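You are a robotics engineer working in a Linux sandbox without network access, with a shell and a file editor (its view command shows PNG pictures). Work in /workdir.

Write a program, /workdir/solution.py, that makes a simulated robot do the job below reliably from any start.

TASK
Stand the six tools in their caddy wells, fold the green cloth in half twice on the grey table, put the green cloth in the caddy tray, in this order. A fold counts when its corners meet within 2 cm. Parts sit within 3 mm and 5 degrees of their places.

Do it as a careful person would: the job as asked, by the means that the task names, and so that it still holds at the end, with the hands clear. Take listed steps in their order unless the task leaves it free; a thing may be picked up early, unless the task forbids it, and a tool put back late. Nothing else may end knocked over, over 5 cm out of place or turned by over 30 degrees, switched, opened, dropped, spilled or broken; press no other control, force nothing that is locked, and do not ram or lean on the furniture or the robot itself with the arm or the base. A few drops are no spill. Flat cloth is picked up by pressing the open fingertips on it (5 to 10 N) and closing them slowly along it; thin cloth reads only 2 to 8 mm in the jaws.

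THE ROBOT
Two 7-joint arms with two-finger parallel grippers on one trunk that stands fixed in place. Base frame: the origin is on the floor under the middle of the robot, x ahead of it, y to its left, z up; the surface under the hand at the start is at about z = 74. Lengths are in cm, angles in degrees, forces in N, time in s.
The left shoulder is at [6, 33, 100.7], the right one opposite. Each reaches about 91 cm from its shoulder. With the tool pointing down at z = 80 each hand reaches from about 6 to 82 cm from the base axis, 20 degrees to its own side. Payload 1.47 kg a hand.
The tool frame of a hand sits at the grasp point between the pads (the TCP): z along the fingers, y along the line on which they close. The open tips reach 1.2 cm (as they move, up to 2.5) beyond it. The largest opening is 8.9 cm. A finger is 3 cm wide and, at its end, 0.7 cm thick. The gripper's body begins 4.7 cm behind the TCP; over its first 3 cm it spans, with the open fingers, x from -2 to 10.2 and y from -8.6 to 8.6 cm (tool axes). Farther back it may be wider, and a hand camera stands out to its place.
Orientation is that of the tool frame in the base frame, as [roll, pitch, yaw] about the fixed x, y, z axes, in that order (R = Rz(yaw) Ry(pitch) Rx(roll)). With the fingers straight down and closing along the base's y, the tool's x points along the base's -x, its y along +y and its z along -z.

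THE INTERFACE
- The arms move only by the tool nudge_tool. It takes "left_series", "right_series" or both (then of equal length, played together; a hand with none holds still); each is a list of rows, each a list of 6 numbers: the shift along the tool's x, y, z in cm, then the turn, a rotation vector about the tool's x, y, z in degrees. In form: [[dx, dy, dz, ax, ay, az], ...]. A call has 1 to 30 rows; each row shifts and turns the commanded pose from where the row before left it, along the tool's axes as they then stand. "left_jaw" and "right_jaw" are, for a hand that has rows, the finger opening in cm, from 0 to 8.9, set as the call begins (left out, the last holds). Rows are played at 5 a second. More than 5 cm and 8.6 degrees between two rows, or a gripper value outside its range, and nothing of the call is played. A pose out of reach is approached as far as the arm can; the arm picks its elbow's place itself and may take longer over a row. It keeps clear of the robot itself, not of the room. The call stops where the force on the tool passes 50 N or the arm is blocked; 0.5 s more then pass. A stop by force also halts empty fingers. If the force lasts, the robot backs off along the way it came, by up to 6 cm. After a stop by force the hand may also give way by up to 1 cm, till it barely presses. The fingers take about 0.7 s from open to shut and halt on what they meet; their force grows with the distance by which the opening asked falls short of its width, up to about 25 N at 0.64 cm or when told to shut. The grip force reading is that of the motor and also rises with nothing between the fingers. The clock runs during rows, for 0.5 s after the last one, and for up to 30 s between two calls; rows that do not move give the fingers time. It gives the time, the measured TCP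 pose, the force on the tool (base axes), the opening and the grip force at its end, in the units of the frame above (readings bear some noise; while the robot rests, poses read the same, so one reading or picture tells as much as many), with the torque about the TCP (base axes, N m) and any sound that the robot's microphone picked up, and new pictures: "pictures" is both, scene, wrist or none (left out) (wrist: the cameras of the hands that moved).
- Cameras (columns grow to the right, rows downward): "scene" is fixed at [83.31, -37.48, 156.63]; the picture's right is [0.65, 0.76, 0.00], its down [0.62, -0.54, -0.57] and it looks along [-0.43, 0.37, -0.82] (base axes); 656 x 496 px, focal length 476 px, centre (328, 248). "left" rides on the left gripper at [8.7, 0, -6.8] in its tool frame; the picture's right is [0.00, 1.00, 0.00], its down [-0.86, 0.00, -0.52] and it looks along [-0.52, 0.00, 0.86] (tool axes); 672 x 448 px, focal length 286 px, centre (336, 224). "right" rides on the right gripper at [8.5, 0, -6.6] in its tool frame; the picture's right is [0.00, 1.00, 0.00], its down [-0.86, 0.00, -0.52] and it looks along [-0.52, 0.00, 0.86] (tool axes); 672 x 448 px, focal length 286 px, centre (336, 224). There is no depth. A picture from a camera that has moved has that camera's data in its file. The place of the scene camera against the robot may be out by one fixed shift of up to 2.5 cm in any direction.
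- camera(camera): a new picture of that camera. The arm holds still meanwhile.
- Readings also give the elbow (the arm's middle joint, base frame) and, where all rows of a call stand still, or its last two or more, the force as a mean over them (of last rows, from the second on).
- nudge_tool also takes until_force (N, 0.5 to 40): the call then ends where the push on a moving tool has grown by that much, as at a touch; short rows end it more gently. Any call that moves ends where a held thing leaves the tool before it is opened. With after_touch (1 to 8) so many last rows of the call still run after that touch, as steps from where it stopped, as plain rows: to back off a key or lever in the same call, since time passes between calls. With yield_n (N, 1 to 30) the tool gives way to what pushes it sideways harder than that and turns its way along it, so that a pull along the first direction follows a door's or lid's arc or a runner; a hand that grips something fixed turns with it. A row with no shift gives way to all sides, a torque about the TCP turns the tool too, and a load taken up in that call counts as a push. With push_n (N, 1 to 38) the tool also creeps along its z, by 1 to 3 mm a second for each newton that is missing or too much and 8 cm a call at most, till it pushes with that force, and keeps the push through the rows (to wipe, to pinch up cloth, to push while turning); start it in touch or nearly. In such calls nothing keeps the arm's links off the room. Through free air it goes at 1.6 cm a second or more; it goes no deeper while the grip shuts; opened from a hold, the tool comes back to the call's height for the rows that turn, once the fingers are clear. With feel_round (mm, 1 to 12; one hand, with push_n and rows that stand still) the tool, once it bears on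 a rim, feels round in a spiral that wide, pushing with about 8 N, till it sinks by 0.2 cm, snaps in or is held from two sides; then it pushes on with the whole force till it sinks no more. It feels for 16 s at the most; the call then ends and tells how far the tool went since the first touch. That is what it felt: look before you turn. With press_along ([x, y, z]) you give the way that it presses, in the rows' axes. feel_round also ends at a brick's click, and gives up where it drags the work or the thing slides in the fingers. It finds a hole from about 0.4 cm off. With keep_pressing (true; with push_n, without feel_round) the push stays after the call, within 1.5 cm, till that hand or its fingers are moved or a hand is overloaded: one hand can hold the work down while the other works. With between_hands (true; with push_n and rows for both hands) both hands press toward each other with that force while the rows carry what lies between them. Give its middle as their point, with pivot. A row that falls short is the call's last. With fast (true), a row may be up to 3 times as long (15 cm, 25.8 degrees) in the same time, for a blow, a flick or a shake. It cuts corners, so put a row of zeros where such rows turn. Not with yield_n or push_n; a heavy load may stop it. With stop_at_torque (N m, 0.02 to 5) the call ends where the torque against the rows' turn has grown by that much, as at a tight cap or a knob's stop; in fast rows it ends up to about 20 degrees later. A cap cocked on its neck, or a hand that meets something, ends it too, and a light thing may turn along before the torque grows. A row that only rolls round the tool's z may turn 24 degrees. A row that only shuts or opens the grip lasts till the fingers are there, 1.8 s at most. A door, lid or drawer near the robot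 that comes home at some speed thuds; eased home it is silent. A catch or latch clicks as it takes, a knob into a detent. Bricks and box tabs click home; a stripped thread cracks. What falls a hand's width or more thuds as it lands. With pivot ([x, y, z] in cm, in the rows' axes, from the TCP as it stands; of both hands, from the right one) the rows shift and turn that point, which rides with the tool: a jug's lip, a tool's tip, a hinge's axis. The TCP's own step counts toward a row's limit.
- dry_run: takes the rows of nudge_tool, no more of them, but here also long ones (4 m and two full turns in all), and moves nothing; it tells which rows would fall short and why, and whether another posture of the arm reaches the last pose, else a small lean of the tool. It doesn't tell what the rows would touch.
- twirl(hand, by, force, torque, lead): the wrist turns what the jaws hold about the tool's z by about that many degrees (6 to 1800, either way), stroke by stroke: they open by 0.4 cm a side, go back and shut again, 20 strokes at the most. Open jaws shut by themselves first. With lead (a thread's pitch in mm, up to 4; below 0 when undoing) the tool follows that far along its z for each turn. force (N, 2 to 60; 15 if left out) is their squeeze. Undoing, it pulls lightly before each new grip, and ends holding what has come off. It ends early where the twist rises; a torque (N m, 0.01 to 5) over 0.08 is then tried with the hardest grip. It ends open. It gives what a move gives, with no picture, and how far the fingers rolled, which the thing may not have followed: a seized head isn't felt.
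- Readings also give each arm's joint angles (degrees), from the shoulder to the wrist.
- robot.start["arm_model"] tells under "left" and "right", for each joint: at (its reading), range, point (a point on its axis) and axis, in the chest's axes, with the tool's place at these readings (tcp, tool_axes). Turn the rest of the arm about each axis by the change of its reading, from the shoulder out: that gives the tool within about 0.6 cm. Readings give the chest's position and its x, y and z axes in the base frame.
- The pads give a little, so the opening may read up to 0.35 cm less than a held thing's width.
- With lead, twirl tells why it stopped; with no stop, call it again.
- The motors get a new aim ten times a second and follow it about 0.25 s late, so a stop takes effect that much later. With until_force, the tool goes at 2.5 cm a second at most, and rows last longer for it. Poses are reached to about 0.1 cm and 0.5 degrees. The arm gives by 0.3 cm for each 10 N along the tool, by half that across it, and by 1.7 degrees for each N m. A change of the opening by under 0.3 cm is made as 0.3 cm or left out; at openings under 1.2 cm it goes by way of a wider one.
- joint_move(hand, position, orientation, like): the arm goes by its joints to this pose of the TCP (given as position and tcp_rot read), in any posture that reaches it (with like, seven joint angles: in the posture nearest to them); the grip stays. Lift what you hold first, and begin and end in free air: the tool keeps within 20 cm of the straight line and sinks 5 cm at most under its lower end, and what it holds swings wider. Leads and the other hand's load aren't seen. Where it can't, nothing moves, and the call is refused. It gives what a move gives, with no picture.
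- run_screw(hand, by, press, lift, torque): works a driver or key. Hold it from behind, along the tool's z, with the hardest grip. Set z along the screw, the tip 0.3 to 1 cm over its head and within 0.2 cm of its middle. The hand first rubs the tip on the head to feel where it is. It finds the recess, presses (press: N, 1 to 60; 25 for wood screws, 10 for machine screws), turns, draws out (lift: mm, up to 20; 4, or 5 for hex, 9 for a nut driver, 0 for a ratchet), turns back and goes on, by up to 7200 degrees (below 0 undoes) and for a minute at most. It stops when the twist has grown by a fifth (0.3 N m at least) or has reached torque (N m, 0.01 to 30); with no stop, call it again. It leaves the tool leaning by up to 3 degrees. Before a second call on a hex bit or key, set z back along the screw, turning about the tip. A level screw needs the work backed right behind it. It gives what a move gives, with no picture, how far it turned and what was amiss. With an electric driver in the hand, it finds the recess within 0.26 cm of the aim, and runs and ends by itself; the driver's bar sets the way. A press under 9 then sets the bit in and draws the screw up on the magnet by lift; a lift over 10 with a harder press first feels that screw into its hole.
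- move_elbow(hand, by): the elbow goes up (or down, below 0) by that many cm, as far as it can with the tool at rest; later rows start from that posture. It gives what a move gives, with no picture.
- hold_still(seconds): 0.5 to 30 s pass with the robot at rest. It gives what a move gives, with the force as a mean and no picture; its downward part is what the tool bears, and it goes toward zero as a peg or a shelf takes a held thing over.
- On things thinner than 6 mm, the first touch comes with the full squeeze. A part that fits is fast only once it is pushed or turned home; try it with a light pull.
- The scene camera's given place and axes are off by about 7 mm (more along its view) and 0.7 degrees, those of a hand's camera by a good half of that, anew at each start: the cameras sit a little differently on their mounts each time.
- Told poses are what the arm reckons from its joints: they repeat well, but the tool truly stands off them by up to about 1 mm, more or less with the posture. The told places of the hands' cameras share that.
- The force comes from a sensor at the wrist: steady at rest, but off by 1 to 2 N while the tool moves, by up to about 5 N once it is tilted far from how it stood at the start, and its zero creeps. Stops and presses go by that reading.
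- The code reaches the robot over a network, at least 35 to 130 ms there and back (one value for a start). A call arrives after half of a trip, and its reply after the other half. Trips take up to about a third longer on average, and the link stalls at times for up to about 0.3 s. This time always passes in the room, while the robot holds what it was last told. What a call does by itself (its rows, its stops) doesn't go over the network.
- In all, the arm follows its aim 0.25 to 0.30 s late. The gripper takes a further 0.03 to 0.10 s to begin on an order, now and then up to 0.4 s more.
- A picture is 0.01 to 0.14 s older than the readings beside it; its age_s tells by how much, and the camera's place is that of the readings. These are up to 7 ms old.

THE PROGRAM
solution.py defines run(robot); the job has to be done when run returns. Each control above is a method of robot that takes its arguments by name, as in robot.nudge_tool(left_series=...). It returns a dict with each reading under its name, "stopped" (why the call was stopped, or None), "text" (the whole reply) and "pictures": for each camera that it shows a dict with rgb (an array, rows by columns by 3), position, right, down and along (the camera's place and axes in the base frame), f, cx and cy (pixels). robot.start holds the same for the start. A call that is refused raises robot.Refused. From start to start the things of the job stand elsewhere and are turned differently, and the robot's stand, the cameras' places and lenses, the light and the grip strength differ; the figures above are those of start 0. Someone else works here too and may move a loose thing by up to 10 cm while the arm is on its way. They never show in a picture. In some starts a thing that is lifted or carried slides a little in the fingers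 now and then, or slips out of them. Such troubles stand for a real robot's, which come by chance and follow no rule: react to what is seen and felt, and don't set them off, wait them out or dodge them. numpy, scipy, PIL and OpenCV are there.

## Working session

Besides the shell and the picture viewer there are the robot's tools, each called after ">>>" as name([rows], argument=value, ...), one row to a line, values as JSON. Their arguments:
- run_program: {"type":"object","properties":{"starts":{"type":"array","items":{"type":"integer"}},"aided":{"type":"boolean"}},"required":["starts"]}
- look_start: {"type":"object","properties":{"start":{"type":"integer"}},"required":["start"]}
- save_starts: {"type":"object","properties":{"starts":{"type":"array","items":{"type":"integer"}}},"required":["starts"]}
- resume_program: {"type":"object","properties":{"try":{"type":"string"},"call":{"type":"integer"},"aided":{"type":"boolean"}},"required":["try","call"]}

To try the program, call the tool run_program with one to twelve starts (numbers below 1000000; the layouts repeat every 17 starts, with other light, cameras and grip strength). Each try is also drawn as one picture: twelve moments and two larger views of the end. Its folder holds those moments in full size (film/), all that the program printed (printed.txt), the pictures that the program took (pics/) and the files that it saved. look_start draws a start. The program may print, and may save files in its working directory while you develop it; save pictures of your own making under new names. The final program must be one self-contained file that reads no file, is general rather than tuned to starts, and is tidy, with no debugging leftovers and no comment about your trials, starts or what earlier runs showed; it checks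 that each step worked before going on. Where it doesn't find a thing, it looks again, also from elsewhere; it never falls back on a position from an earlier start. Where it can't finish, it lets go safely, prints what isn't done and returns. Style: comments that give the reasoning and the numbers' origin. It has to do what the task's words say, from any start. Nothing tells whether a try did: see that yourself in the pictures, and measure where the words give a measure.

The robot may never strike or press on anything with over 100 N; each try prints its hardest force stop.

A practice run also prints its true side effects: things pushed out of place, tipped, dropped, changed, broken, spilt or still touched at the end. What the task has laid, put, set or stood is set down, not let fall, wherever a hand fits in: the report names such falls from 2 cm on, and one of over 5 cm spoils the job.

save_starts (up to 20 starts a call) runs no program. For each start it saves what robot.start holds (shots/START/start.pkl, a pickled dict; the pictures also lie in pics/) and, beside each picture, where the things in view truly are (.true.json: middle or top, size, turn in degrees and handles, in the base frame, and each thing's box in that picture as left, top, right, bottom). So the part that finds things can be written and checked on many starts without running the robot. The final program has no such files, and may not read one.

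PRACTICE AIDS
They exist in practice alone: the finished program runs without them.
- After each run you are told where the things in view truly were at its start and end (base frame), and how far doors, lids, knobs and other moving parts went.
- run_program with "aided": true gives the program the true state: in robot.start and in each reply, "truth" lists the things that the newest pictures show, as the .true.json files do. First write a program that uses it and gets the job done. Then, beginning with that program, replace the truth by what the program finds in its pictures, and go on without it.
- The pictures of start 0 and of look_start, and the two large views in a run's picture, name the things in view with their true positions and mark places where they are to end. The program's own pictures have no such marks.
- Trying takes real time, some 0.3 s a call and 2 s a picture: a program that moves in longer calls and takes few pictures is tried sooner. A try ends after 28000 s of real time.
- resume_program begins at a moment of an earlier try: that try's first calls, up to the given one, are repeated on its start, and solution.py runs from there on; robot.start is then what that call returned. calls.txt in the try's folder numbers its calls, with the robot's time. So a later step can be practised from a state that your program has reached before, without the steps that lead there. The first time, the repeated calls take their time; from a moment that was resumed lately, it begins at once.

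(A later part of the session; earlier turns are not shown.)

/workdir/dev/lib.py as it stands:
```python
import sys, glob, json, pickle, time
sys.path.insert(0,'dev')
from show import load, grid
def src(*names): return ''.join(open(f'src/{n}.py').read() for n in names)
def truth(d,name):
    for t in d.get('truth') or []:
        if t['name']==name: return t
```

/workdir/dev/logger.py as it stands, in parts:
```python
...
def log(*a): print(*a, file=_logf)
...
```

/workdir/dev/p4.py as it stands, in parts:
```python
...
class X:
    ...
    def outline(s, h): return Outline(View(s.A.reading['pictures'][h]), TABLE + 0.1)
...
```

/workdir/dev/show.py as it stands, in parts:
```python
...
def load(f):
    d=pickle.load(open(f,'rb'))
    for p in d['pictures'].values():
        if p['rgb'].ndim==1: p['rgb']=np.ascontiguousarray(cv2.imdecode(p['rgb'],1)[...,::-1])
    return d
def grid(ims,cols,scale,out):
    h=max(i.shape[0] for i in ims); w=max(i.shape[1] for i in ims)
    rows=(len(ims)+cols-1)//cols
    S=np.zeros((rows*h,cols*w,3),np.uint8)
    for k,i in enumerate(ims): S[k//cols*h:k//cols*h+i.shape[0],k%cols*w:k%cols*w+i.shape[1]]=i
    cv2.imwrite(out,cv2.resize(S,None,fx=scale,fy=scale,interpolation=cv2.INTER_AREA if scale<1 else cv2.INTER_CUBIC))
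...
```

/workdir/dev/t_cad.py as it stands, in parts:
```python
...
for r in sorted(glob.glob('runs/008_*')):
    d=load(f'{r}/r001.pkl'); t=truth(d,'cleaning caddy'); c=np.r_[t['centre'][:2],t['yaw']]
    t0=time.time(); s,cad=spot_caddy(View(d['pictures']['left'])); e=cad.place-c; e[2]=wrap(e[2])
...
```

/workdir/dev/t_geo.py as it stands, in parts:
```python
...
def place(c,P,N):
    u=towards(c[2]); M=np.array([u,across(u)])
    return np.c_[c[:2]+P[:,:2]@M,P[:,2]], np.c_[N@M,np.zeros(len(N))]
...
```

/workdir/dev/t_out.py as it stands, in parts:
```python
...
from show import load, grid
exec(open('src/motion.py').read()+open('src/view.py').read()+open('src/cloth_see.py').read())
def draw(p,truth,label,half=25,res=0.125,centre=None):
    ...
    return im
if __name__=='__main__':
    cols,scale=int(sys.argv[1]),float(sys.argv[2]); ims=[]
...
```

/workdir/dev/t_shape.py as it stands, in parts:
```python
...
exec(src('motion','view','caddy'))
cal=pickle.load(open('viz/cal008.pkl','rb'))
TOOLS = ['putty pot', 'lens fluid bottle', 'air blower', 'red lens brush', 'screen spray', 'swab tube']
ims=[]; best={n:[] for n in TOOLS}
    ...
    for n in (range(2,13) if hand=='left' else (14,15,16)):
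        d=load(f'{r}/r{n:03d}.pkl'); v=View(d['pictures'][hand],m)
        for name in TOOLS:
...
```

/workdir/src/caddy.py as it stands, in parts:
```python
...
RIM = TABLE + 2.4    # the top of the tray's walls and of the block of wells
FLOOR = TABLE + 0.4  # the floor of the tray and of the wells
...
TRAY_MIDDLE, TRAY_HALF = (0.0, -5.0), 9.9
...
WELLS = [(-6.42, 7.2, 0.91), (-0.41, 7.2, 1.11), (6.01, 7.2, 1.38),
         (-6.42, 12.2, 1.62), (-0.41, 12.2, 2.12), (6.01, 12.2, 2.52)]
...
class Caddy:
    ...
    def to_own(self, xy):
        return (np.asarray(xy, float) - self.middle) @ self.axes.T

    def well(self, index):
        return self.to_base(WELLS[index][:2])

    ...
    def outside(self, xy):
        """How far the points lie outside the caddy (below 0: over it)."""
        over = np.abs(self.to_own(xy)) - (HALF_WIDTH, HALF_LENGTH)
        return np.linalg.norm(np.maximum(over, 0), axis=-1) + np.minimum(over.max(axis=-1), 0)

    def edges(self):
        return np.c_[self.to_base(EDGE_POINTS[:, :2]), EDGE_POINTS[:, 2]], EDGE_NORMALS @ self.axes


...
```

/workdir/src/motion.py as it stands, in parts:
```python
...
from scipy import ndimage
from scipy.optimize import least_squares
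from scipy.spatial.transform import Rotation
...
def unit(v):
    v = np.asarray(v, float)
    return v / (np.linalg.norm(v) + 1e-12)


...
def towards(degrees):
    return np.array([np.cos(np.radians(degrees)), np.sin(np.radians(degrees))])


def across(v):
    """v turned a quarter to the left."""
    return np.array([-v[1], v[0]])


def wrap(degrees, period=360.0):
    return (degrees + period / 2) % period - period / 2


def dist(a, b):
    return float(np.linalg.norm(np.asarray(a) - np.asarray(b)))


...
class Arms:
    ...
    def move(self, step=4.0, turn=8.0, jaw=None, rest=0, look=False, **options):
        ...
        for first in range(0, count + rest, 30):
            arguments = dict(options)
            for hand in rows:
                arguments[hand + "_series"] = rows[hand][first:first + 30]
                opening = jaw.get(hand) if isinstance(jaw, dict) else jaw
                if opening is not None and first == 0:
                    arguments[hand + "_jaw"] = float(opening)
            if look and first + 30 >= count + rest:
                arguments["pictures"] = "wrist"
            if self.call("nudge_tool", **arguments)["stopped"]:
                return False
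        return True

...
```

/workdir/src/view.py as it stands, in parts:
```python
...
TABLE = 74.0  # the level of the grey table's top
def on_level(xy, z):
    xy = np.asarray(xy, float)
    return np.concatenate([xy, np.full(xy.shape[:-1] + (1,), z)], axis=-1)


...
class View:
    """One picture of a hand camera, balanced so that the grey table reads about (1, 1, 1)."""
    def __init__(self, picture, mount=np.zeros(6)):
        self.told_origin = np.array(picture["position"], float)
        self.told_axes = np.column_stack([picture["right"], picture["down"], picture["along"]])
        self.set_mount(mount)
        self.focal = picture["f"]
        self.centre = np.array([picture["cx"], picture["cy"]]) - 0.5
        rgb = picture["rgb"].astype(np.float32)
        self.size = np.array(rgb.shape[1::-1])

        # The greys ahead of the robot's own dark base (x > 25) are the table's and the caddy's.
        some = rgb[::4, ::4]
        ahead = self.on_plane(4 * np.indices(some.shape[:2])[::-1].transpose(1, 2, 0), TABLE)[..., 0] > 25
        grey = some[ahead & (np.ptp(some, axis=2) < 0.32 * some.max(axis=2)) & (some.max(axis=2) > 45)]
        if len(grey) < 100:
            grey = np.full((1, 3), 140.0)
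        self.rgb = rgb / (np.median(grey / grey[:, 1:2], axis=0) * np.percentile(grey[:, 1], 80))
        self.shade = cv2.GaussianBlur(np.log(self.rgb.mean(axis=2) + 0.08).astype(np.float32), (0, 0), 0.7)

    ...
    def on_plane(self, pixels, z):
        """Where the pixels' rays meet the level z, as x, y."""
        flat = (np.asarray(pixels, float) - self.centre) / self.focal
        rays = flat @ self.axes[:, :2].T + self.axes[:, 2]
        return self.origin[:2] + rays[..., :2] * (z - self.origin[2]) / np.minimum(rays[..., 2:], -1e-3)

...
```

View /workdir/viz/a.png

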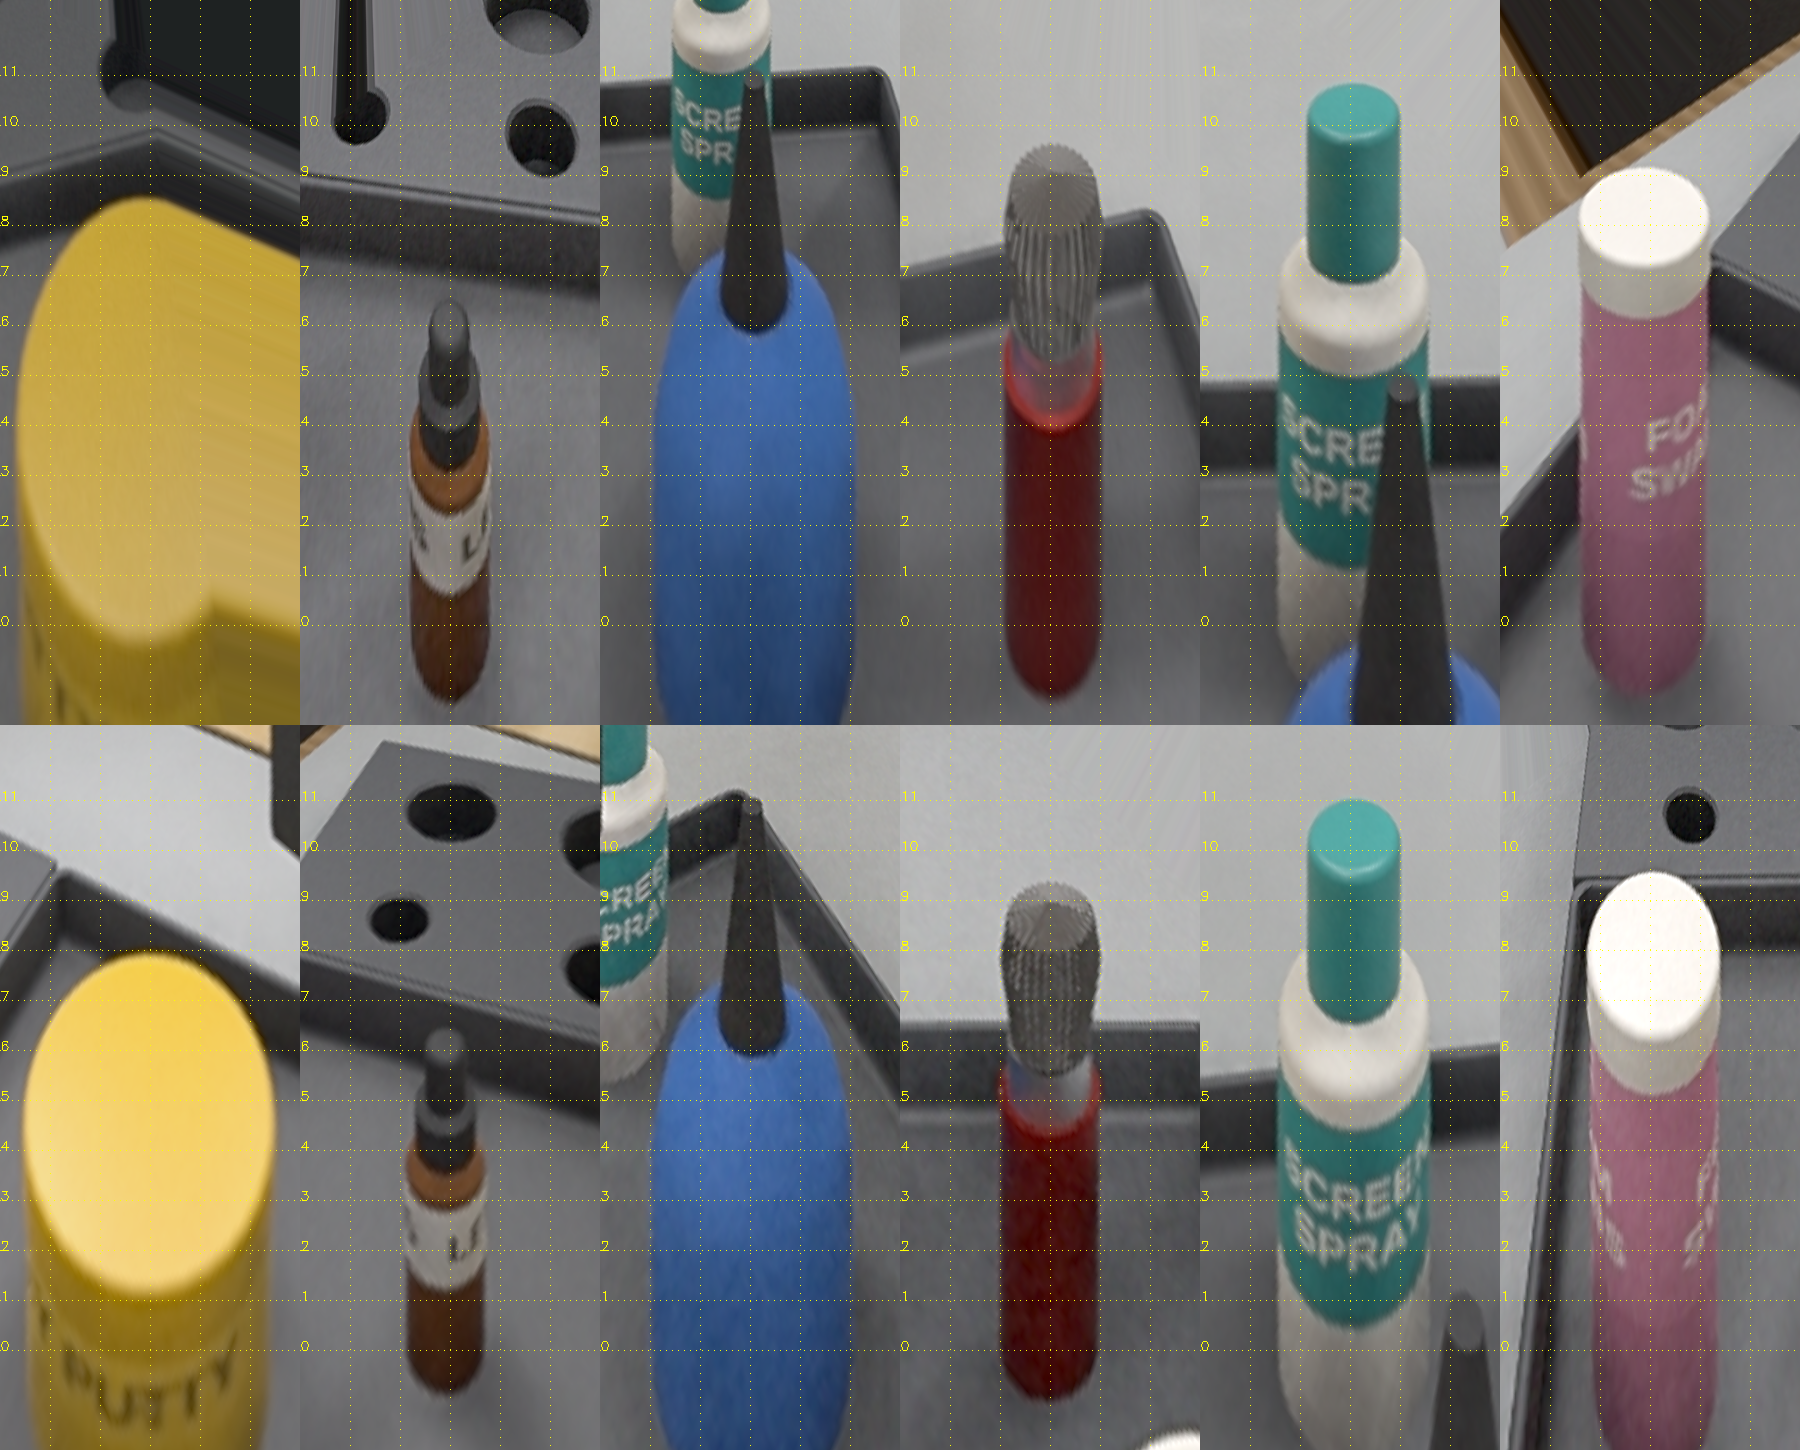

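```bash
cd /workdir && cat > src/tool_see.py <<'E'


# ---------------------------------------------------------------------------
# Seeing the tools
# ---------------------------------------------------------------------------

UP = np.array([0.0, 0.0, 1.0])


class Tool:
    """A round tool, known by its colour and its profile (both measured in close views).

    `profile` lists (height, radius, whether the piece from there up has the
    tool's colour); `hue` and `spread` are in degrees; `vivid` is the colour's
    saturation; `grip` is how far above the foot the fingertips take it.
    """

    def __init__(self, name, well, hue, spread, vivid, grip, profile):
        self.name, self.well, self.hue, self.spread, self.vivid, self.grip = name, well, hue, spread, vivid, grip
        self.heights, self.radii, self.coloured = np.array(profile, float).T
        self.radius, self.length = self.radii.max(), self.heights[-1]
        self.foot, self.axis = None, UP

    def standing(self):
        return self.axis[2] > 0.9

    def colour_map(self, view):
        """1 where a pixel has the tool's colour and 0 where not."""
        hue, saturation, value = cv2.split(cv2.cvtColor(view.rgb.astype(np.float32), cv2.COLOR_RGB2HSV))
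        vivid = np.clip(saturation * value / (value + 0.05) / self.vivid * 1.6 - 0.4, 0, 1)
        return vivid * np.clip(3 - 2 * np.abs(wrap(hue - self.hue)) / self.spread, 0, 1)

    def draw(self, view, foot, axis, corner, size):
        """The tool's coloured pieces as the view would show them, in a window of the picture."""
        side = unit(np.cross(axis, (0.6, 0.8, 0.0) if abs(axis[2]) > 0.7 else UP))
        ring = towards(np.arange(0, 360, 12)).T @ np.array([side, np.cross(axis, side)])
        rings = foot + self.heights[:, None, None] * axis + self.radii[:, None, None] * ring
        # Drawn three times as fine, with four more bits for the corners' places.
        pixels = np.clip((view.pixels(rings) - corner + 1 / 3) * 48, -1e6, 1e6).astype(np.int32)
        canvas = np.zeros((3 * size[1], 3 * size[0]), np.uint8)
        level = (view.origin - foot) @ axis
        for k in np.argsort(-np.abs(self.heights[1:] + self.heights[:-1] - 2 * level)):
            cv2.fillConvexPoly(canvas, cv2.convexHull(pixels[k:k + 2].reshape(-1, 2)), 255 * int(self.coloured[k]), 8, 4)
        return cv2.resize(canvas, tuple(size), interpolation=cv2.INTER_AREA).astype(np.float32) / 255


def the_tools():
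    """The six tools, the low ones first: so no tall one is in the hand's way at a well."""
    return [
        Tool("lens fluid bottle", 0, 22, 10, 0.6, 2.7,
             [(0, 0.8, 1), (2.2, 0.8, 0), (3.7, 0.8, 1), (4.0, 0.8, 1), (4.2, 0.58, 0), (4.9, 0.58, 0), (4.9, 0.4, 0), (6.1, 0.4, 0)]),
        Tool("putty pot", 5, 46, 9, 0.6, 2.9, [(0, 2.4, 1), (4.0, 2.4, 1), (4.0, 2.5, 1), (5.0, 2.5, 1)]),
        Tool("swab tube", 2, 333, 15, 0.4, 4.6, [(0, 1.28, 1), (7.2, 1.28, 0), (8.2, 1.3, 0)]),
        Tool("red lens brush", 1, 358, 10, 0.7, 3.4,
             [(0, 1.0, 1), (5.5, 1.0, 0), (5.5, 0.85, 0), (6.3, 0.85, 0), (8.2, 1.0, 0), (8.9, 0.7, 0)]),
        Tool("screen spray", 3, 175, 15, 0.55, 4.4,
             [(0, 1.5, 0), (2.8, 1.5, 1), (6.3, 1.5, 0), (7.0, 1.5, 0), (7.5, 0.92, 1), (10.2, 0.92, 1)]),
        Tool("air blower", 4, 217, 18, 0.6, 4.1,
             [(0, 1.7, 1), (1.0, 2.0, 1), (4.6, 2.0, 1), (5.8, 1.6, 1), (6.7, 0.68, 0), (10.8, 0.22, 0)])]


class Likeness:
    """How well the tool, in a pose near the given one, matches its colour in a view (1 at best)."""

    def __init__(self, tool, view, colour, foot, axis, slack):
        self.tool, self.view = tool, view
        ends = foot + np.outer((0, tool.length), axis)
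        box = view.pixels(ends[:, None] + (tool.radius + slack) * np.vstack([np.eye(3), -np.eye(3)])).reshape(-1, 2)
        self.corner = np.clip(box.min(axis=0), 0, view.size - 8).astype(int)
        self.size = np.maximum(np.clip(box.max(axis=0), 0, view.size).astype(int) - self.corner, 8)
        (left, top), (right, bottom) = self.corner, self.corner + self.size
        self.colour = cv2.GaussianBlur(colour, (0, 0), 1.0)[top:bottom, left:right]

    def __call__(self, foot, axis):
        drawn = self.tool.draw(self.view, foot, axis, self.corner, self.size)
        return 2 * float((drawn * self.colour).sum()) / (float(drawn.sum() + self.colour.sum()) + 20)


def climb(score, start, step):
    """The nearest peak of a score, and its height."""
    simplex = np.vstack([start, start + np.diag(step)])
    fit = minimize(lambda guess: -score(guess), start, method="Nelder-Mead",
                   options={"initial_simplex": simplex, "xatol": 0.01, "fatol": 1e-4, "maxfev": 200})
    return fit.x, -fit.fun
E
sed -i 's/from scipy.optimize import least_squares/from scipy.optimize import least_squares, minimize/' src/motion.py
cat > dev/t_tool.py <<'E'
from lib import *
exec(src('motion','view','caddy','tool_see'))
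np.set_printoptions(precision=2,suppress=True,linewidth=200)
cal=pickle.load(open('viz/cal008.pkl','rb'))
data=[]
for (r,hand),(m,pl) in cal.items():
    if hand!='left': continue
    T={t['name']:t for t in load(f'{r}/r005.pkl')['truth']+load(f'{r}/r001.pkl')['truth']}
    data.append((r,T,[View(load(f'{r}/r{n:03d}.pkl')['pictures'][hand],m) for n in range(1,13)]))
order=['putty pot', 'lens fluid bottle', 'air blower', 'red lens brush', 'screen spray', 'swab tube']
if __name__=='__main__':
  for tool in the_tools():
    H=[];E=[]
    for r,T,views in data:
        foot=np.r_[T[tool.name]['centre'][:2],FLOOR]; v=views[6+order.index(tool.name)]
        m=cv2.erode(tool.draw(v,foot,UP,np.zeros(2),v.size),np.ones((3,3)))>0.99
        hsv=cv2.cvtColor(v.rgb.astype(np.float32),cv2.COLOR_RGB2HSV)[m]
        H.append(np.r_[np.percentile(wrap(hsv[:,0]-tool.hue),[10,50,90]),np.percentile(hsv[:,1]*hsv[:,2]/(hsv[:,2]+.05),[15,50,90]),np.percentile(hsv[:,2],[10,90])])
        row=[]
        for vs in ([v],views[4:6],views[:1]):
            Ls=[Likeness(tool,w,tool.colour_map(w),foot,UP,1.0) for w in vs]
            x,s=climb(lambda p:np.mean([L(np.r_[p,FLOOR],UP) for L in Ls]),foot[:2]+0.3,[.3,.3])
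            a=unit(foot[:2]-vs[0].origin[:2]); row+=[(x-foot[:2])@a,(x-foot[:2])@across(a),s]
        E.append(row)
    H=np.array(H);E=np.array(E); print(tool.name,'\n  min',H.min(0),'\n  max',H.max(0),'\n  err mean',E.mean(0),'sd',E.std(0),'min',E.min(0)[2::3])
E
time python3 dev/t_tool.py
```

```text
lens fluid bottle 
  min [-19.57  -5.01   0.2    0.16   0.34   0.51   0.2    0.48] 
  max [-5.16  0.05  4.41  0.53  0.59  0.7   0.24  0.57] 
  err mean [ 0.06  0.    0.72  0.03 -0.    0.57  0.19 -0.    0.32] sd [0.11 0.05 0.03 0.09 0.08 0.06 0.27 0.06 0.05] min [0.64 0.46 0.26]
putty pot 
  min [-8.28 -6.76 -5.    0.49  0.57  0.71  0.56  1.45] 
  max [-5.31 -4.43 -2.77  0.68  0.71  0.8   0.78  1.73] 
  err mean [0.05 0.02 0.97 0.04 0.01 0.96 0.03 0.02 0.94] sd [0.08 0.05 0.   0.07 0.09 0.01 0.09 0.07 0.  ] min [0.96 0.94 0.93]
swab tube 
  min [ 3.79  7.13 13.1   0.24  0.36  0.4   0.39  0.66] 
  max [ 7.26 11.58 22.06  0.33  0.41  0.43  0.59  1.02] 
  err mean [ 0.02  0.02  0.86  0.03  0.02  0.68 -0.03  0.01  0.72] sd [0.09 0.08 0.02 0.1  0.09 0.18 0.12 0.07 0.11] min [0.81 0.42 0.5 ]
red lens brush 
  min [-9.93 -2.71  0.2   0.22  0.48  0.55  0.17  0.24] 
  max [-1.38  2.68  6.62  0.53  0.63  0.72  0.22  0.32] 
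  err mean [ 0.47  0.02  0.8   0.25 -0.05  0.72  0.45  0.04  0.71] sd [0.12 0.06 0.02 0.19 0.12 0.09 0.12 0.09 0.08] min [0.78 0.56 0.5 ]
screen spray 
  min [-20.51  -2.27   1.43   0.19   0.38   0.51   0.43   0.83] 
  max [-0.57  2.07  5.69  0.33  0.5   0.61  0.52  1.12] 
  err mean [ 0.   -0.02  0.81  0.02  0.    0.79  0.14  0.02  0.71] sd [0.1  0.05 0.03 0.06 0.1  0.03 0.08 0.08 0.07] min [0.75 0.75 0.58]
air blower 
  min [0.49 1.68 2.92 0.62 0.66 0.69 0.4  0.8 ] 
  max [2.07 2.87 4.08 0.66 0.69 0.71 0.61 1.2 ] 
  err mean [-0.01  0.    0.95  0.03  0.01  0.93  0.03  0.01  0.89] sd [0.11 0.05 0.   0.06 0.1  0.   0.1  0.07 0.01] min [0.94 0.92 0.87]
real	0m8.099s
user	0m6.837s
sys	0m1.352s
```

```bash
cd /workdir && cat > dev/t_tool2.py <<'E'
__name__='x'
exec(open('dev/t_tool.py').read())
tools=the_tools()
for t,(h,sp,vv) in zip(tools,[(19,11,.45),(41,9,.6),(342,15,.37),(358,10,.5),(175,15,.42),(219,15,.62)]): t.hue,t.spread,t.vivid=h,sp,vv
def locate(tool,vs,foot):
    Ls=[Likeness(tool,w,tool.colour_map(w),foot,UP,1.0) for w in vs]
    return climb(lambda p:np.mean([L(np.r_[p,FLOOR],UP) for L in Ls]),foot[:2]+0.2,[.3,.3])
off={}
for r,T,views in data:
    off[r]=np.mean([locate(tools[k],views[4:6]+[views[6+order.index(tools[k].name)]],np.r_[T[tools[k].name]['centre'][:2],FLOOR])[0]-T[tools[k].name]['centre'][:2] for k in (1,5)],0)
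    print(r,off[r],cal[r,'left'][1][:2]-T['cleaning caddy']['centre'][:2])
for tool in tools:
    Ls=[]
    for r,T,views in data:
        foot=np.r_[T[tool.name]['centre'][:2]+off[r],FLOOR]
        for v in (views[6+order.index(tool.name)],views[4],views[5],views[8],views[9]):
            L=Likeness(tool,v,tool.colour_map(v),foot,UP,1.0)
            if L(foot,UP)>0.5: Ls.append((L,foot))
    f=lambda:np.mean([L(foot,UP) for L,foot in Ls]); best=f(); b0=best
    for it in range(4):
        for arr in (tool.heights,tool.radii):
            for k in range(len(arr)):
                if arr is tool.heights and k in(0,len(arr)-1): continue
                for d in (0.1,-0.1) if arr is tool.heights else (0.04,-0.04):
                    while True:
                        arr[k]+=d; s=f()
                        if s>best+3e-4 and (np.diff(tool.heights)>-1e-6).all(): best=s
                        else: arr[k]-=d; break
    print(tool.name,len(Ls),'%.3f %.3f'%(b0,best),[(round(float(a),2),round(float(b),2),int(c)) for a,b,c in zip(tool.heights,tool.radii,tool.coloured)])
    E=[]
    for r,T,views in data:
        foot=np.r_[T[tool.name]['centre'][:2]+off[r],FLOOR]; row=[]
        for vs in ([views[6+order.index(tool.name)]],views[4:6]):
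            x,s=locate(tool,vs,foot); a=unit(foot[:2]-vs[0].origin[:2]); row+=[(x-foot[:2])@a,(x-foot[:2])@across(a),s]
        E.append(row)
    E=np.array(E); print('  err mean',E.mean(0),'sd',E.std(0),'min',E.min(0)[2::3])
E
time python3 dev/t_tool2.py
```

```text
runs/008_start0 [-0.04  0.13] [-0.01  0.07]
runs/008_start1 [0.05 0.03] [-0.01  0.09]
runs/008_start10 [ 0.01 -0.12] [-0.03 -0.14]
runs/008_start12 [ 0.02 -0.05] [ 0.07 -0.07]
runs/008_start14 [-0.03  0.  ] [ 0.02 -0.  ]
runs/008_start15 [ 0.   -0.14] [-0.   -0.13]
runs/008_start3 [-0.04  0.06] [-0.03 -0.05]
runs/008_start4 [0.05 0.12] [0.04 0.11]
runs/008_start5 [-0.09  0.05] [-0.1   0.05]
runs/008_start8 [-0.06 -0.05] [-0.01 -0.09]
lens fluid bottle 50 0.683 0.739 [(0.0, 0.68, 1), (2.3, 0.8, 0), (3.6, 0.8, 1), (3.7, 0.8, 1), (4.4, 0.5, 0), (4.9, 0.58, 0), (4.9, 0.4, 0), (6.1, 0.4, 0)]
  err mean [-0.   -0.01  0.8  -0.01  0.03  0.7 ] sd [0.06 0.06 0.01 0.05 0.04 0.03] min [0.77 0.64]
putty pot 49 0.953 0.957 [(0.0, 2.36, 1), (4.0, 2.4, 1), (4.0, 2.5, 1), (5.0, 2.58, 1)]
  err mean [-0.01 -0.    0.97  0.    0.03  0.96] sd [0.04 0.02 0.   0.04 0.03 0.01] min [0.96 0.94]
swab tube 46 0.874 0.877 [(0.0, 1.24, 1), (7.2, 1.28, 0), (8.2, 1.3, 0)]
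  err mean [0.02 0.   0.89 0.02 0.02 0.72] sd [0.05 0.07 0.01 0.07 0.07 0.18] min [0.88 0.44]
red lens brush 47 0.714 0.773 [(0.0, 0.92, 1), (5.5, 0.8, 0), (5.5, 0.77, 0), (6.3, 0.85, 0), (8.2, 1.0, 0), (8.9, 0.7, 0)]
  err mean [ 0.24  0.    0.82  0.13 -0.01  0.78] sd [0.08 0.07 0.01 0.09 0.08 0.04] min [0.8  0.72]
screen spray 49 0.838 0.843 [(0.0, 1.5, 0), (2.8, 1.46, 1), (6.2, 1.5, 0), (7.0, 1.5, 0), (7.6, 0.88, 1), (10.2, 0.96, 1)]
  err mean [-0.03 -0.03  0.88 -0.01  0.02  0.86] sd [0.06 0.04 0.02 0.05 0.04 0.02] min [0.85 0.84]
air blower 50 0.934 0.942 [(0.0, 1.7, 1), (0.7, 2.0, 1), (4.6, 2.0, 1), (5.9, 1.6, 1), (6.8, 0.6, 0), (10.8, 0.22, 0)]
  err mean [-0.03 -0.02  0.96  0.    0.01  0.94] sd [0.04 0.04 0.   0.04 0.02 0.  ] min [0.95 0.93]
real	0m14.941s
user	0m12.976s
sys	0m2.066s
```

```bash
cd /workdir && python3 - <<'E'
import re
s=open('src/tool_see.py').read()
a=s.index('        Tool("lens fluid'); b=s.index('\n\nclass Likeness')
s=s[:a]+'''        Tool("lens fluid bottle", 0, 19, 11, 0.45, 2.7,
             [(0, 0.75, 1), (2.3, 0.8, 0), (3.6, 0.8, 1), (3.9, 0.8, 1), (4.3, 0.56, 0), (4.9, 0.56, 0), (6.1, 0.35, 0)]),
        Tool("putty pot", 5, 41, 9, 0.6, 2.9, [(0, 2.4, 1), (4.0, 2.4, 1), (4.0, 2.5, 1), (5.0, 2.5, 1)]),
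        Tool("swab tube", 2, 342, 15, 0.37, 4.6, [(0, 1.28, 1), (7.2, 1.28, 0), (8.2, 1.3, 0)]),
        Tool("red lens brush", 1, 358, 10, 0.5, 3.4,
             [(0, 0.95, 1), (5.3, 1.0, 1), (5.7, 0.8, 0), (6.3, 0.8, 0), (8.2, 1.0, 0), (8.9, 0.7, 0)]),
        Tool("screen spray", 3, 175, 15, 0.42, 4.4,
             [(0, 1.5, 0), (2.8, 1.5, 1), (6.2, 1.5, 0), (7.0, 1.5, 0), (7.6, 0.92, 1), (10.2, 0.92, 1)]),
        Tool("air blower", 4, 219, 15, 0.62, 4.1,
             [(0, 1.7, 1), (0.7, 2.0, 1), (4.6, 2.0, 1), (5.9, 1.6, 1), (6.8, 0.65, 0), (10.8, 0.22, 0)])]
'''+s[b:]
open('src/tool_see.py','w').write(s)
E
cat > dev/t_tool3.py <<'E'
__name__='x'
exec(open('dev/t_tool.py').read())
tools=the_tools(); ims=[]
for tool in (tools[3],tools[0]):
  for r,T,views in data[:3]+data[4:6]:
    foot=np.r_[T[tool.name]['centre'][:2]+cal[r,'left'][1][:2]-T['cleaning caddy']['centre'][:2],FLOOR]; v=views[6+order.index(tool.name)]
    c=v.pixels(foot+[0,0,3.5]).astype(int)-[20,40]; sl=np.s_[c[1]:c[1]+80,c[0]:c[0]+40]
    a=(np.clip(v.rgb[sl]/1.2,0,1)**.7*255).astype(np.uint8)[...,::-1]; L=tool.colour_map(v)[sl]; D=tool.draw(v,foot,UP,c,np.array([40,80]))
    ims.append(np.hstack([a,(np.dstack([L*0,L,D])*255).astype(np.uint8)]))
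grid(ims,5,4.5,'viz/a.png')
E
python3 dev/t_tool3.py
```

```text
(no output)
```

View /workdir/viz/a.png

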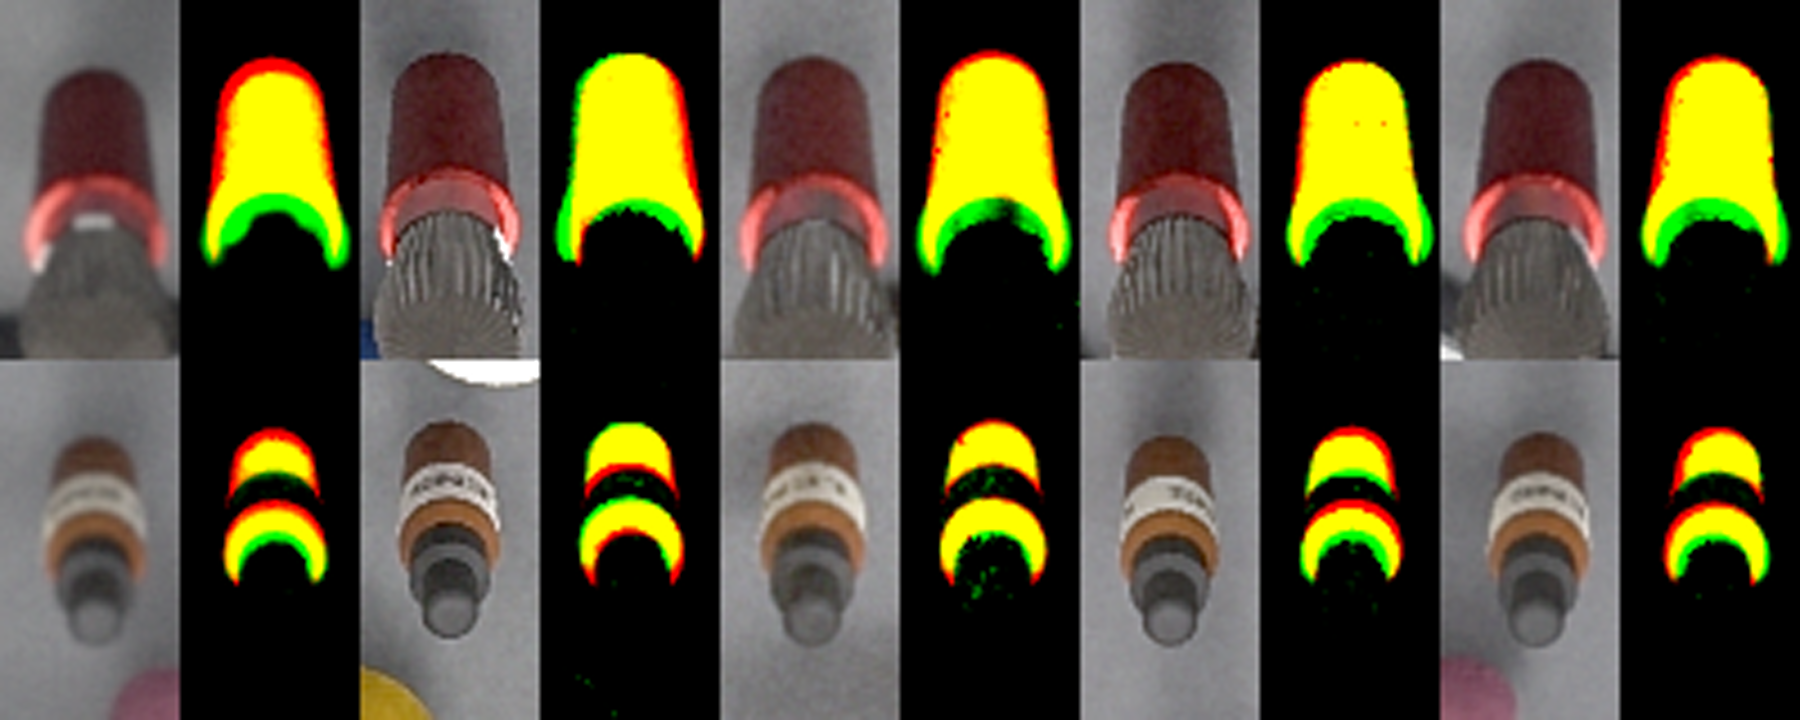

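```bash
cd /workdir && python3 - <<'E'
s=open('src/tool_see.py').read()
s=s.replace("[(0, 0.95, 1), (5.3, 1.0, 1), (5.7, 0.8, 0), (6.3, 0.8, 0), (8.2, 1.0, 0), (8.9, 0.7, 0)]","[(0, 0.92, 1), (5.5, 1.0, 1), (5.6, 0.82, 1), (6.2, 0.82, 0), (8.2, 1.0, 0), (8.9, 0.7, 0)]")
a=s.index('class Likeness')
s=s[:a]+'''class Likeness:
    """How well the tool, in a pose near the given one, matches its colour in a view (1 at best)."""

    def __init__(self, tool, view, foot, axis, slack=1.0):
        self.tool, self.view = tool, view
        ends = foot + np.outer((0, tool.length), axis)
        box = view.pixels(ends[:, None] + (tool.radius + slack) * np.vstack([np.eye(3), -np.eye(3)])).reshape(-1, 2)
        self.corner = np.clip(box.min(axis=0), 0, view.size - 8).astype(int)
        self.size = np.maximum(np.clip(box.max(axis=0), 0, view.size).astype(int) - self.corner, 8)
        (left, top), (right, bottom) = self.corner, self.corner + self.size
        self.colour = tool.colour_map(view)[top:bottom, left:right]

    def __call__(self, foot, axis):
        drawn = self.tool.draw(self.view, foot, axis, self.corner, self.size)
        return 2 * float((drawn * self.colour).sum()) / (float(drawn.sum() + self.colour.sum()) + 20)


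def adjust(tool, views, foot, axis, shifts, turns=(), step=0.3):
    """Shift the tool along `shifts` and turn it about `turns` till it matches the views best.

    Returns the likeness, the foot and the axis.
    """
    likenesses = [Likeness(tool, view, foot, axis) for view in views]
    basis = np.array([np.r_[v, 0, 0, 0] for v in shifts] + [np.r_[0, 0, 0, v] for v in turns], float)

    def moved(amounts):
        change = amounts @ basis
        turned = Rotation.from_rotvec(change[3:] / (tool.length / 2)).apply(axis)
        return foot + change[:3] + (axis - turned) * tool.length / 2, turned

    start = np.zeros(len(basis))
    fit = minimize(lambda amounts: -np.mean([likeness(*moved(amounts)) for likeness in likenesses]), start,
                   method="Nelder-Mead", options={"initial_simplex": np.vstack([start, step * np.eye(len(basis))]),
                                                  "xatol": 0.01, "fatol": 1e-3, "maxfev": 60 * len(basis)})
    return (-fit.fun, *moved(fit.x))


def colour_spots(tool, view, caddy):
    """The pixels, near the caddy, where the tool's colour stands out most from what is round it."""
    colour = tool.colour_map(view)
    width = view.focal * tool.radius / (view.origin[2] - RIM)
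    response = cv2.GaussianBlur(colour, (0, 0), 0.6 * width) - cv2.GaussianBlur(colour, (0, 0), 2.5 * width)
    peaks = np.argwhere((response == ndimage.maximum_filter(response, int(2 * width) + 1)) & (response > 0.05))
    peaks = peaks[caddy.outside(view.on_plane(peaks[:, ::-1], RIM)) < 25]
    return peaks[np.argsort(-response[tuple(peaks.T)])[:5], ::-1]


def find_tool(tool, views, caddy):
    """The best match for the tool in the views, standing or lying: likeness, foot and axis."""
    def rough(guess):
        return np.mean([Likeness(tool, view, *guess)(*guess) for view in views])

    upright, flat = [], []
    marks = np.arange(0.5, tool.length, 1.0)
    marks = marks[tool.coloured[np.searchsorted(tool.heights, marks) - 1] > 0]
    for view in views:
        for pixel in colour_spots(tool, view, caddy):
            level = caddy.level(view.on_plane(pixel, RIM))
            upright += [(on_level(view.on_plane(pixel, level + mark), level), UP) for mark in marks]
            middle = on_level(view.on_plane(pixel, level + tool.radius), level + tool.radius)
            flat += [(middle - np.median(marks) * axis, axis) for axis in on_level(towards(np.arange(0, 360, 20)).T, 0)]
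    if not upright:
        return 0.0, None, UP
    matches = []
    for foot, _ in sorted(upright, key=rough)[-3:]:
        foot = adjust(tool, views, foot, UP, np.eye(3)[:2], step=0.6)[1]
        matches.append(adjust(tool, views, on_level(foot[:2], caddy.level(foot[:2])), UP, np.eye(3)[:2]))
    if max(match[0] for match in matches) < tool.usual - 0.1:
        for foot, axis in sorted(flat, key=rough)[-4:]:
            for step in (1.0, 0.3):
                likeness, foot, axis = adjust(tool, views, foot, axis, np.eye(3), (UP, np.cross(UP, axis)), step)
            # With three more ways to fit, a lying pose has to do a little better.
            if axis[2] < 0.9 and TABLE < foot[2] + axis[2] * tool.length / 2 < RIM + 6:
                matches.append((likeness - 0.04, foot, axis))
    return max(matches, key=lambda match: match[0])
'''
s=s.replace('''        hue, saturation, value = cv2.split(cv2.cvtColor(view.rgb.astype(np.float32), cv2.COLOR_RGB2HSV))
        vivid = np.clip(saturation * value / (value + 0.05) / self.vivid * 1.6 - 0.4, 0, 1)
        return vivid * np.clip(3 - 2 * np.abs(wrap(hue - self.hue)) / self.spread, 0, 1)
''','''        if self.name not in view.maps:
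            hue, saturation, value = cv2.split(cv2.cvtColor(view.rgb, cv2.COLOR_RGB2HSV))
            vivid = np.clip(saturation * value / (value + 0.05) / self.vivid * 1.6 - 0.4, 0, 1)
            near = np.clip(3 - 2 * np.abs(wrap(hue - self.hue)) / self.spread, 0, 1)
            view.maps[self.name] = cv2.GaussianBlur(vivid * near, (0, 0), 0.8)
        return view.maps[self.name]
''')
s=s.replace("self.foot, self.axis = None, UP","self.foot, self.axis = None, UP\n        self.usual = 0.9")
open('src/tool_see.py','w').write(s)
s=open('src/view.py').read()
s=s.replace("self.rgb = rgb / (np.median(grey / grey[:, 1:2], axis=0) * np.percentile(grey[:, 1], 80))","self.rgb = rgb / np.float32(np.median(grey / grey[:, 1:2], axis=0) * np.percentile(grey[:, 1], 80))")
s=s.replace("np.log(self.rgb.mean(axis=2) + 0.08).astype(np.float32), (0, 0), 0.7)","np.log(self.rgb.mean(axis=2) + 0.08), (0, 0), 0.7)\n        self.maps = {}")
open('src/view.py','w').write(s)
s=open('src/caddy.py').read()
s=s.replace('''    def edges(self):''','''    def level(self, xy):
        """The height of what a thing stands on at that place."""
        if self.outside(xy) > 0:
            return TABLE
        in_well = any(dist(xy, self.well(k)) < 0.5 for k in range(len(WELLS)))
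        return FLOOR if in_well or self.to_own(xy)[1] < TRAY_MIDDLE[1] + TRAY_HALF else RIM

    def edges(self):''')
open('src/caddy.py','w').write(s)
E
cat > dev/t_tool4.py <<'E'
__name__='x'
exec(open('dev/t_tool.py').read())
for tool in the_tools():
    E=[]; t0=time.time()
    for r,T,views in data:
        cad=Caddy(cal[r,'left'][1]); foot=np.r_[T[tool.name]['centre'][:2]+cad.middle-T['cleaning caddy']['centre'][:2],FLOOR]; row=[]
        for vs in ([views[6+order.index(tool.name)]],views[4:6],[views[0],views[4]]):
            s,x,ax=find_tool(tool,vs,cad); a=unit(foot[:2]-vs[0].origin[:2]); row+=[(x-foot)[:2]@a,(x-foot)[:2]@across(a),s]
            if dist(x,foot)>0.5 or ax[2]<1: print('   ',r,len(row)//3,s,x,ax,foot)
        E.append(row)
    E=np.array(E); print(tool.name,'%.1fs'%((time.time()-t0)/30),'err mean',E.mean(0),'sd',E.std(0),'min',E.min(0)[2::3])
E
time python3 dev/t_tool4.py
```

```text
    runs/008_start0 1 0.7188346532315513 [27.03 11.12 79.72] [-0.36 -0.82 -0.44] [42.09 17.27 74.4 ]
    runs/008_start0 2 0.4229032746052586 [22.99 15.82 75.31] [-0.13 -0.97 -0.21] [42.09 17.27 74.4 ]
    runs/008_start0 3 0.40407649338421275 [23.39 17.8  75.76] [-0.25 -0.91 -0.32] [42.09 17.27 74.4 ]
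    runs/008_start12 1 0.41103949465979767 [22.91  1.4  74.  ] [0. 0. 1.] [38.87  3.83 74.4 ]
    runs/008_start12 2 0.4791042858972708 [22.47 18.71 73.92] [0.14 0.97 0.18] [38.87  3.83 74.4 ]
    runs/008_start12 3 0.46724255109770213 [22.59 19.4  74.01] [-0.01  1.    0.  ] [38.87  3.83 74.4 ]
    runs/008_start14 1 0.5686851763564776 [26.21  8.74 77.93] [-0.44 -0.77 -0.46] [46.32 13.6  74.4 ]
    runs/008_start4 1 0.6405040298744766 [26.21 -1.   78.56] [-0.53 -0.53 -0.67] [45.04 -2.59 74.4 ]
    runs/008_start4 2 0.46767491098290254 [51.97 15.23 76.9 ] [-0.77  0.49 -0.42] [45.04 -2.59 74.4 ]
    runs/008_start4 3 0.2993539794940405 [50.1  37.42 74.  ] [0. 0. 1.] [45.04 -2.59 74.4 ]
    runs/008_start8 3 0.43160706243040375 [46.45 34.2  76.81] [ 0.2   0.98 -0.08] [45.09  5.41 74.4 ]
lens fluid bottle 0.4s err mean [-2.83  6.59  0.72  2.9  -1.    0.63 -5.13  3.64  0.52] sd [ 3.53  8.19  0.13  8.1   6.87  0.12 11.55 12.59  0.11] min [0.41 0.42 0.3 ]
putty pot 0.2s err mean [ 0.07  0.01  0.97  0.03  0.    0.96 -0.    0.05  0.95] sd [0.06 0.04 0.   0.07 0.04 0.01 0.06 0.07 0.01] min [0.96 0.94 0.94]
    runs/008_start14 2 0.49018358473828405 [46.82 24.44 74.4 ] [0. 0. 1.] [51.12 16.   74.4 ]
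    runs/008_start14 3 0.5026692402781678 [46.79 24.5  74.4 ] [0. 0. 1.] [51.12 16.   74.4 ]
    runs/008_start3 2 0.542733225404499 [54.84 -1.3  74.4 ] [0. 0. 1.] [46.27 -3.55 74.4 ]
    runs/008_start4 2 0.6506453631820972 [46.91  8.2  74.4 ] [0. 0. 1.] [50.14 -0.79 74.4 ]
    runs/008_start4 3 0.5723962352542094 [47.16  8.02 74.4 ] [0. 0. 1.] [50.14 -0.79 74.4 ]
swab tube 0.2s err mean [ 0.06  0.01  0.9   0.5  -0.84  0.76 -0.5   1.27  0.77] sd [0.05 0.07 0.01 4.22 2.67 0.15 2.79 2.85 0.12] min [0.88 0.49 0.5 ]
red lens brush 0.1s err mean [ 0.09  0.01  0.91  0.06 -0.01  0.85  0.09  0.01  0.82] sd [0.07 0.07 0.01 0.06 0.07 0.02 0.07 0.07 0.04] min [0.89 0.82 0.74]
screen spray 0.2s err mean [ 0.02 -0.02  0.88  0.02 -0.01  0.86  0.08  0.03  0.82] sd [0.07 0.06 0.02 0.05 0.06 0.02 0.05 0.03 0.03] min [0.85 0.84 0.77]
air blower 0.1s err mean [ 0.01 -0.01  0.96  0.02 -0.01  0.94  0.03  0.02  0.92] sd [0.06 0.06 0.   0.05 0.03 0.   0.05 0.05 0.01] min [0.95 0.93 0.91]
real	0m38.562s
user	0m37.914s
sys	0m0.701s
```

```bash
cd /workdir && cat >> src/view.py <<'E'


class Table:
    """As much of the grey table as has been seen, as a convex outline."""

    def __init__(self):
        self.outline = np.zeros((0, 2), np.float32)

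    def add(self, view):
        rgb = cv2.blur(view.rgb, (5, 5))
        bright = rgb.max(axis=2)
        grey = (np.ptp(rgb, axis=2) < 0.14 * bright) & (bright > 0.68) & (bright < 1.3)
        grey = cv2.morphologyEx(grey.astype(np.uint8), cv2.MORPH_OPEN, np.ones((9, 9)))
        contours = cv2.findContours(grey, cv2.RETR_EXTERNAL, cv2.CHAIN_APPROX_SIMPLE)[0]
        for contour in contours:
            # The caddy may cut the table in two; the white arms give smaller patches, farther back.
            points = view.on_plane(contour[:, 0], TABLE)
            points = points[np.linalg.norm(points - view.origin[:2], axis=1) < 80]
            if cv2.contourArea(contour) > 1500 and len(points) and np.median(points[:, 0]) > 22:
                self.outline = cv2.convexHull(np.vstack([self.outline, points]).astype(np.float32))[:, 0]

    def inside(self, xy):
        """How far the point lies inside the outline."""
        return cv2.pointPolygonTest(self.outline, (float(xy[0]), float(xy[1])), True) if len(self.outline) else 0.0
E
python3 - <<'E'
s=open('/workdir/src/tool_see.py').read()
s=s.replace('''def colour_spots(tool, view, caddy):
    """The pixels, near the caddy, where the tool's colour stands out most from what is round it."""''','''def colour_spots(tool, view, table):
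    """The pixels, over the table, where the tool's colour stands out most from what is round it."""''')
s=s.replace("    peaks = peaks[caddy.outside(view.on_plane(peaks[:, ::-1], RIM)) < 25]\n","    peaks = peaks[[table.inside(xy) > 0 for xy in view.on_plane(peaks[:, ::-1], RIM)]]\n")
s=s.replace("def find_tool(tool, views, caddy):","def find_tool(tool, views, caddy, table):").replace("colour_spots(tool, view, caddy)","colour_spots(tool, view, table)")
s=s.replace("    return max(matches, key=lambda match: match[0])","    matches = [match for match in matches if table.inside(match[1]) > 0]\n    return max(matches, key=lambda match: match[0], default=(0.0, None, UP))")
s=s.replace('"swab tube", 2, 342, 15,','"swab tube", 2, 340, 9,').replace('"red lens brush", 1, 358, 10,','"red lens brush", 1, 0, 9,')
s=s.replace("vivid = np.clip(saturation * value / (value + 0.05) / self.vivid * 1.6 - 0.4, 0, 1)","vivid = saturation * value / (value + 0.05) / self.vivid\n            vivid = np.clip(np.minimum(1.6 * vivid - 0.4, 7 - 4 * vivid), 0, 1)")
open('/workdir/src/tool_see.py','w').write(s)
s=open('/workdir/dev/t_tool4.py').read()
s=s.replace("row=[]","row=[]; tab=Table(); tab.add(views[0]); tab.add(views[4])\n        if tool.well==0: print(r,tab.outline.min(0),tab.outline.max(0),T['grey table']['top'][0]-39.5,T['grey table']['top'][1]+65.8)").replace("vs,cad)","vs,cad,tab)")
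open('/workdir/dev/t_tool4.py','w').write(s)
E
time python3 dev/t_tool4.py
```

```text
runs/008_start0 [ 23.11 -48.76] [59.09 29.26] 24.0 28.599999999999994
    runs/008_start0 1 0.7188346532315513 [27.03 11.12 79.72] [-0.36 -0.82 -0.44] [42.09 17.27 74.4 ]Traceback (most recent call last):
  File "/workdir/dev/t_tool4.py", line 9, in <module>
    s,x,ax=find_tool(tool,vs,cad,tab); a=unit(foot[:2]-vs[0].origin[:2]); row+=[(x-foot)[:2]@a,(x-foot)[:2]@across(a),s]
                                                                                 ~^~~~~
TypeError: unsupported operand type(s) for -: 'NoneType' and 'float'

real	0m4.496s
user	0m4.212s
sys	0m0.354s
```

```bash
cd /workdir && cat > dev/t_tool5.py <<'E'
__name__='x'
exec(open('dev/t_tool.py').read())
tool=the_tools()[0]; ims=[]
for r,T,views in (data[0],data[7]):
    tab=Table(); tab.add(views[0]); tab.add(views[4])
    for v in (views[4],views[5],views[7]):
        a=(np.clip(v.rgb/1.6,0,1)*160).astype(np.uint8)[...,::-1].copy(); a[...,1]=np.maximum(a[...,1],tool.colour_map(v)*255)
        for p in colour_spots(tool,v,tab): cv2.circle(a,tuple(map(int,p)),8,(0,0,255),1)
        ims.append(a)
grid(ims,3,0.9,'viz/a.png')
E
python3 dev/t_tool5.py
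```

```text
(no output)
```

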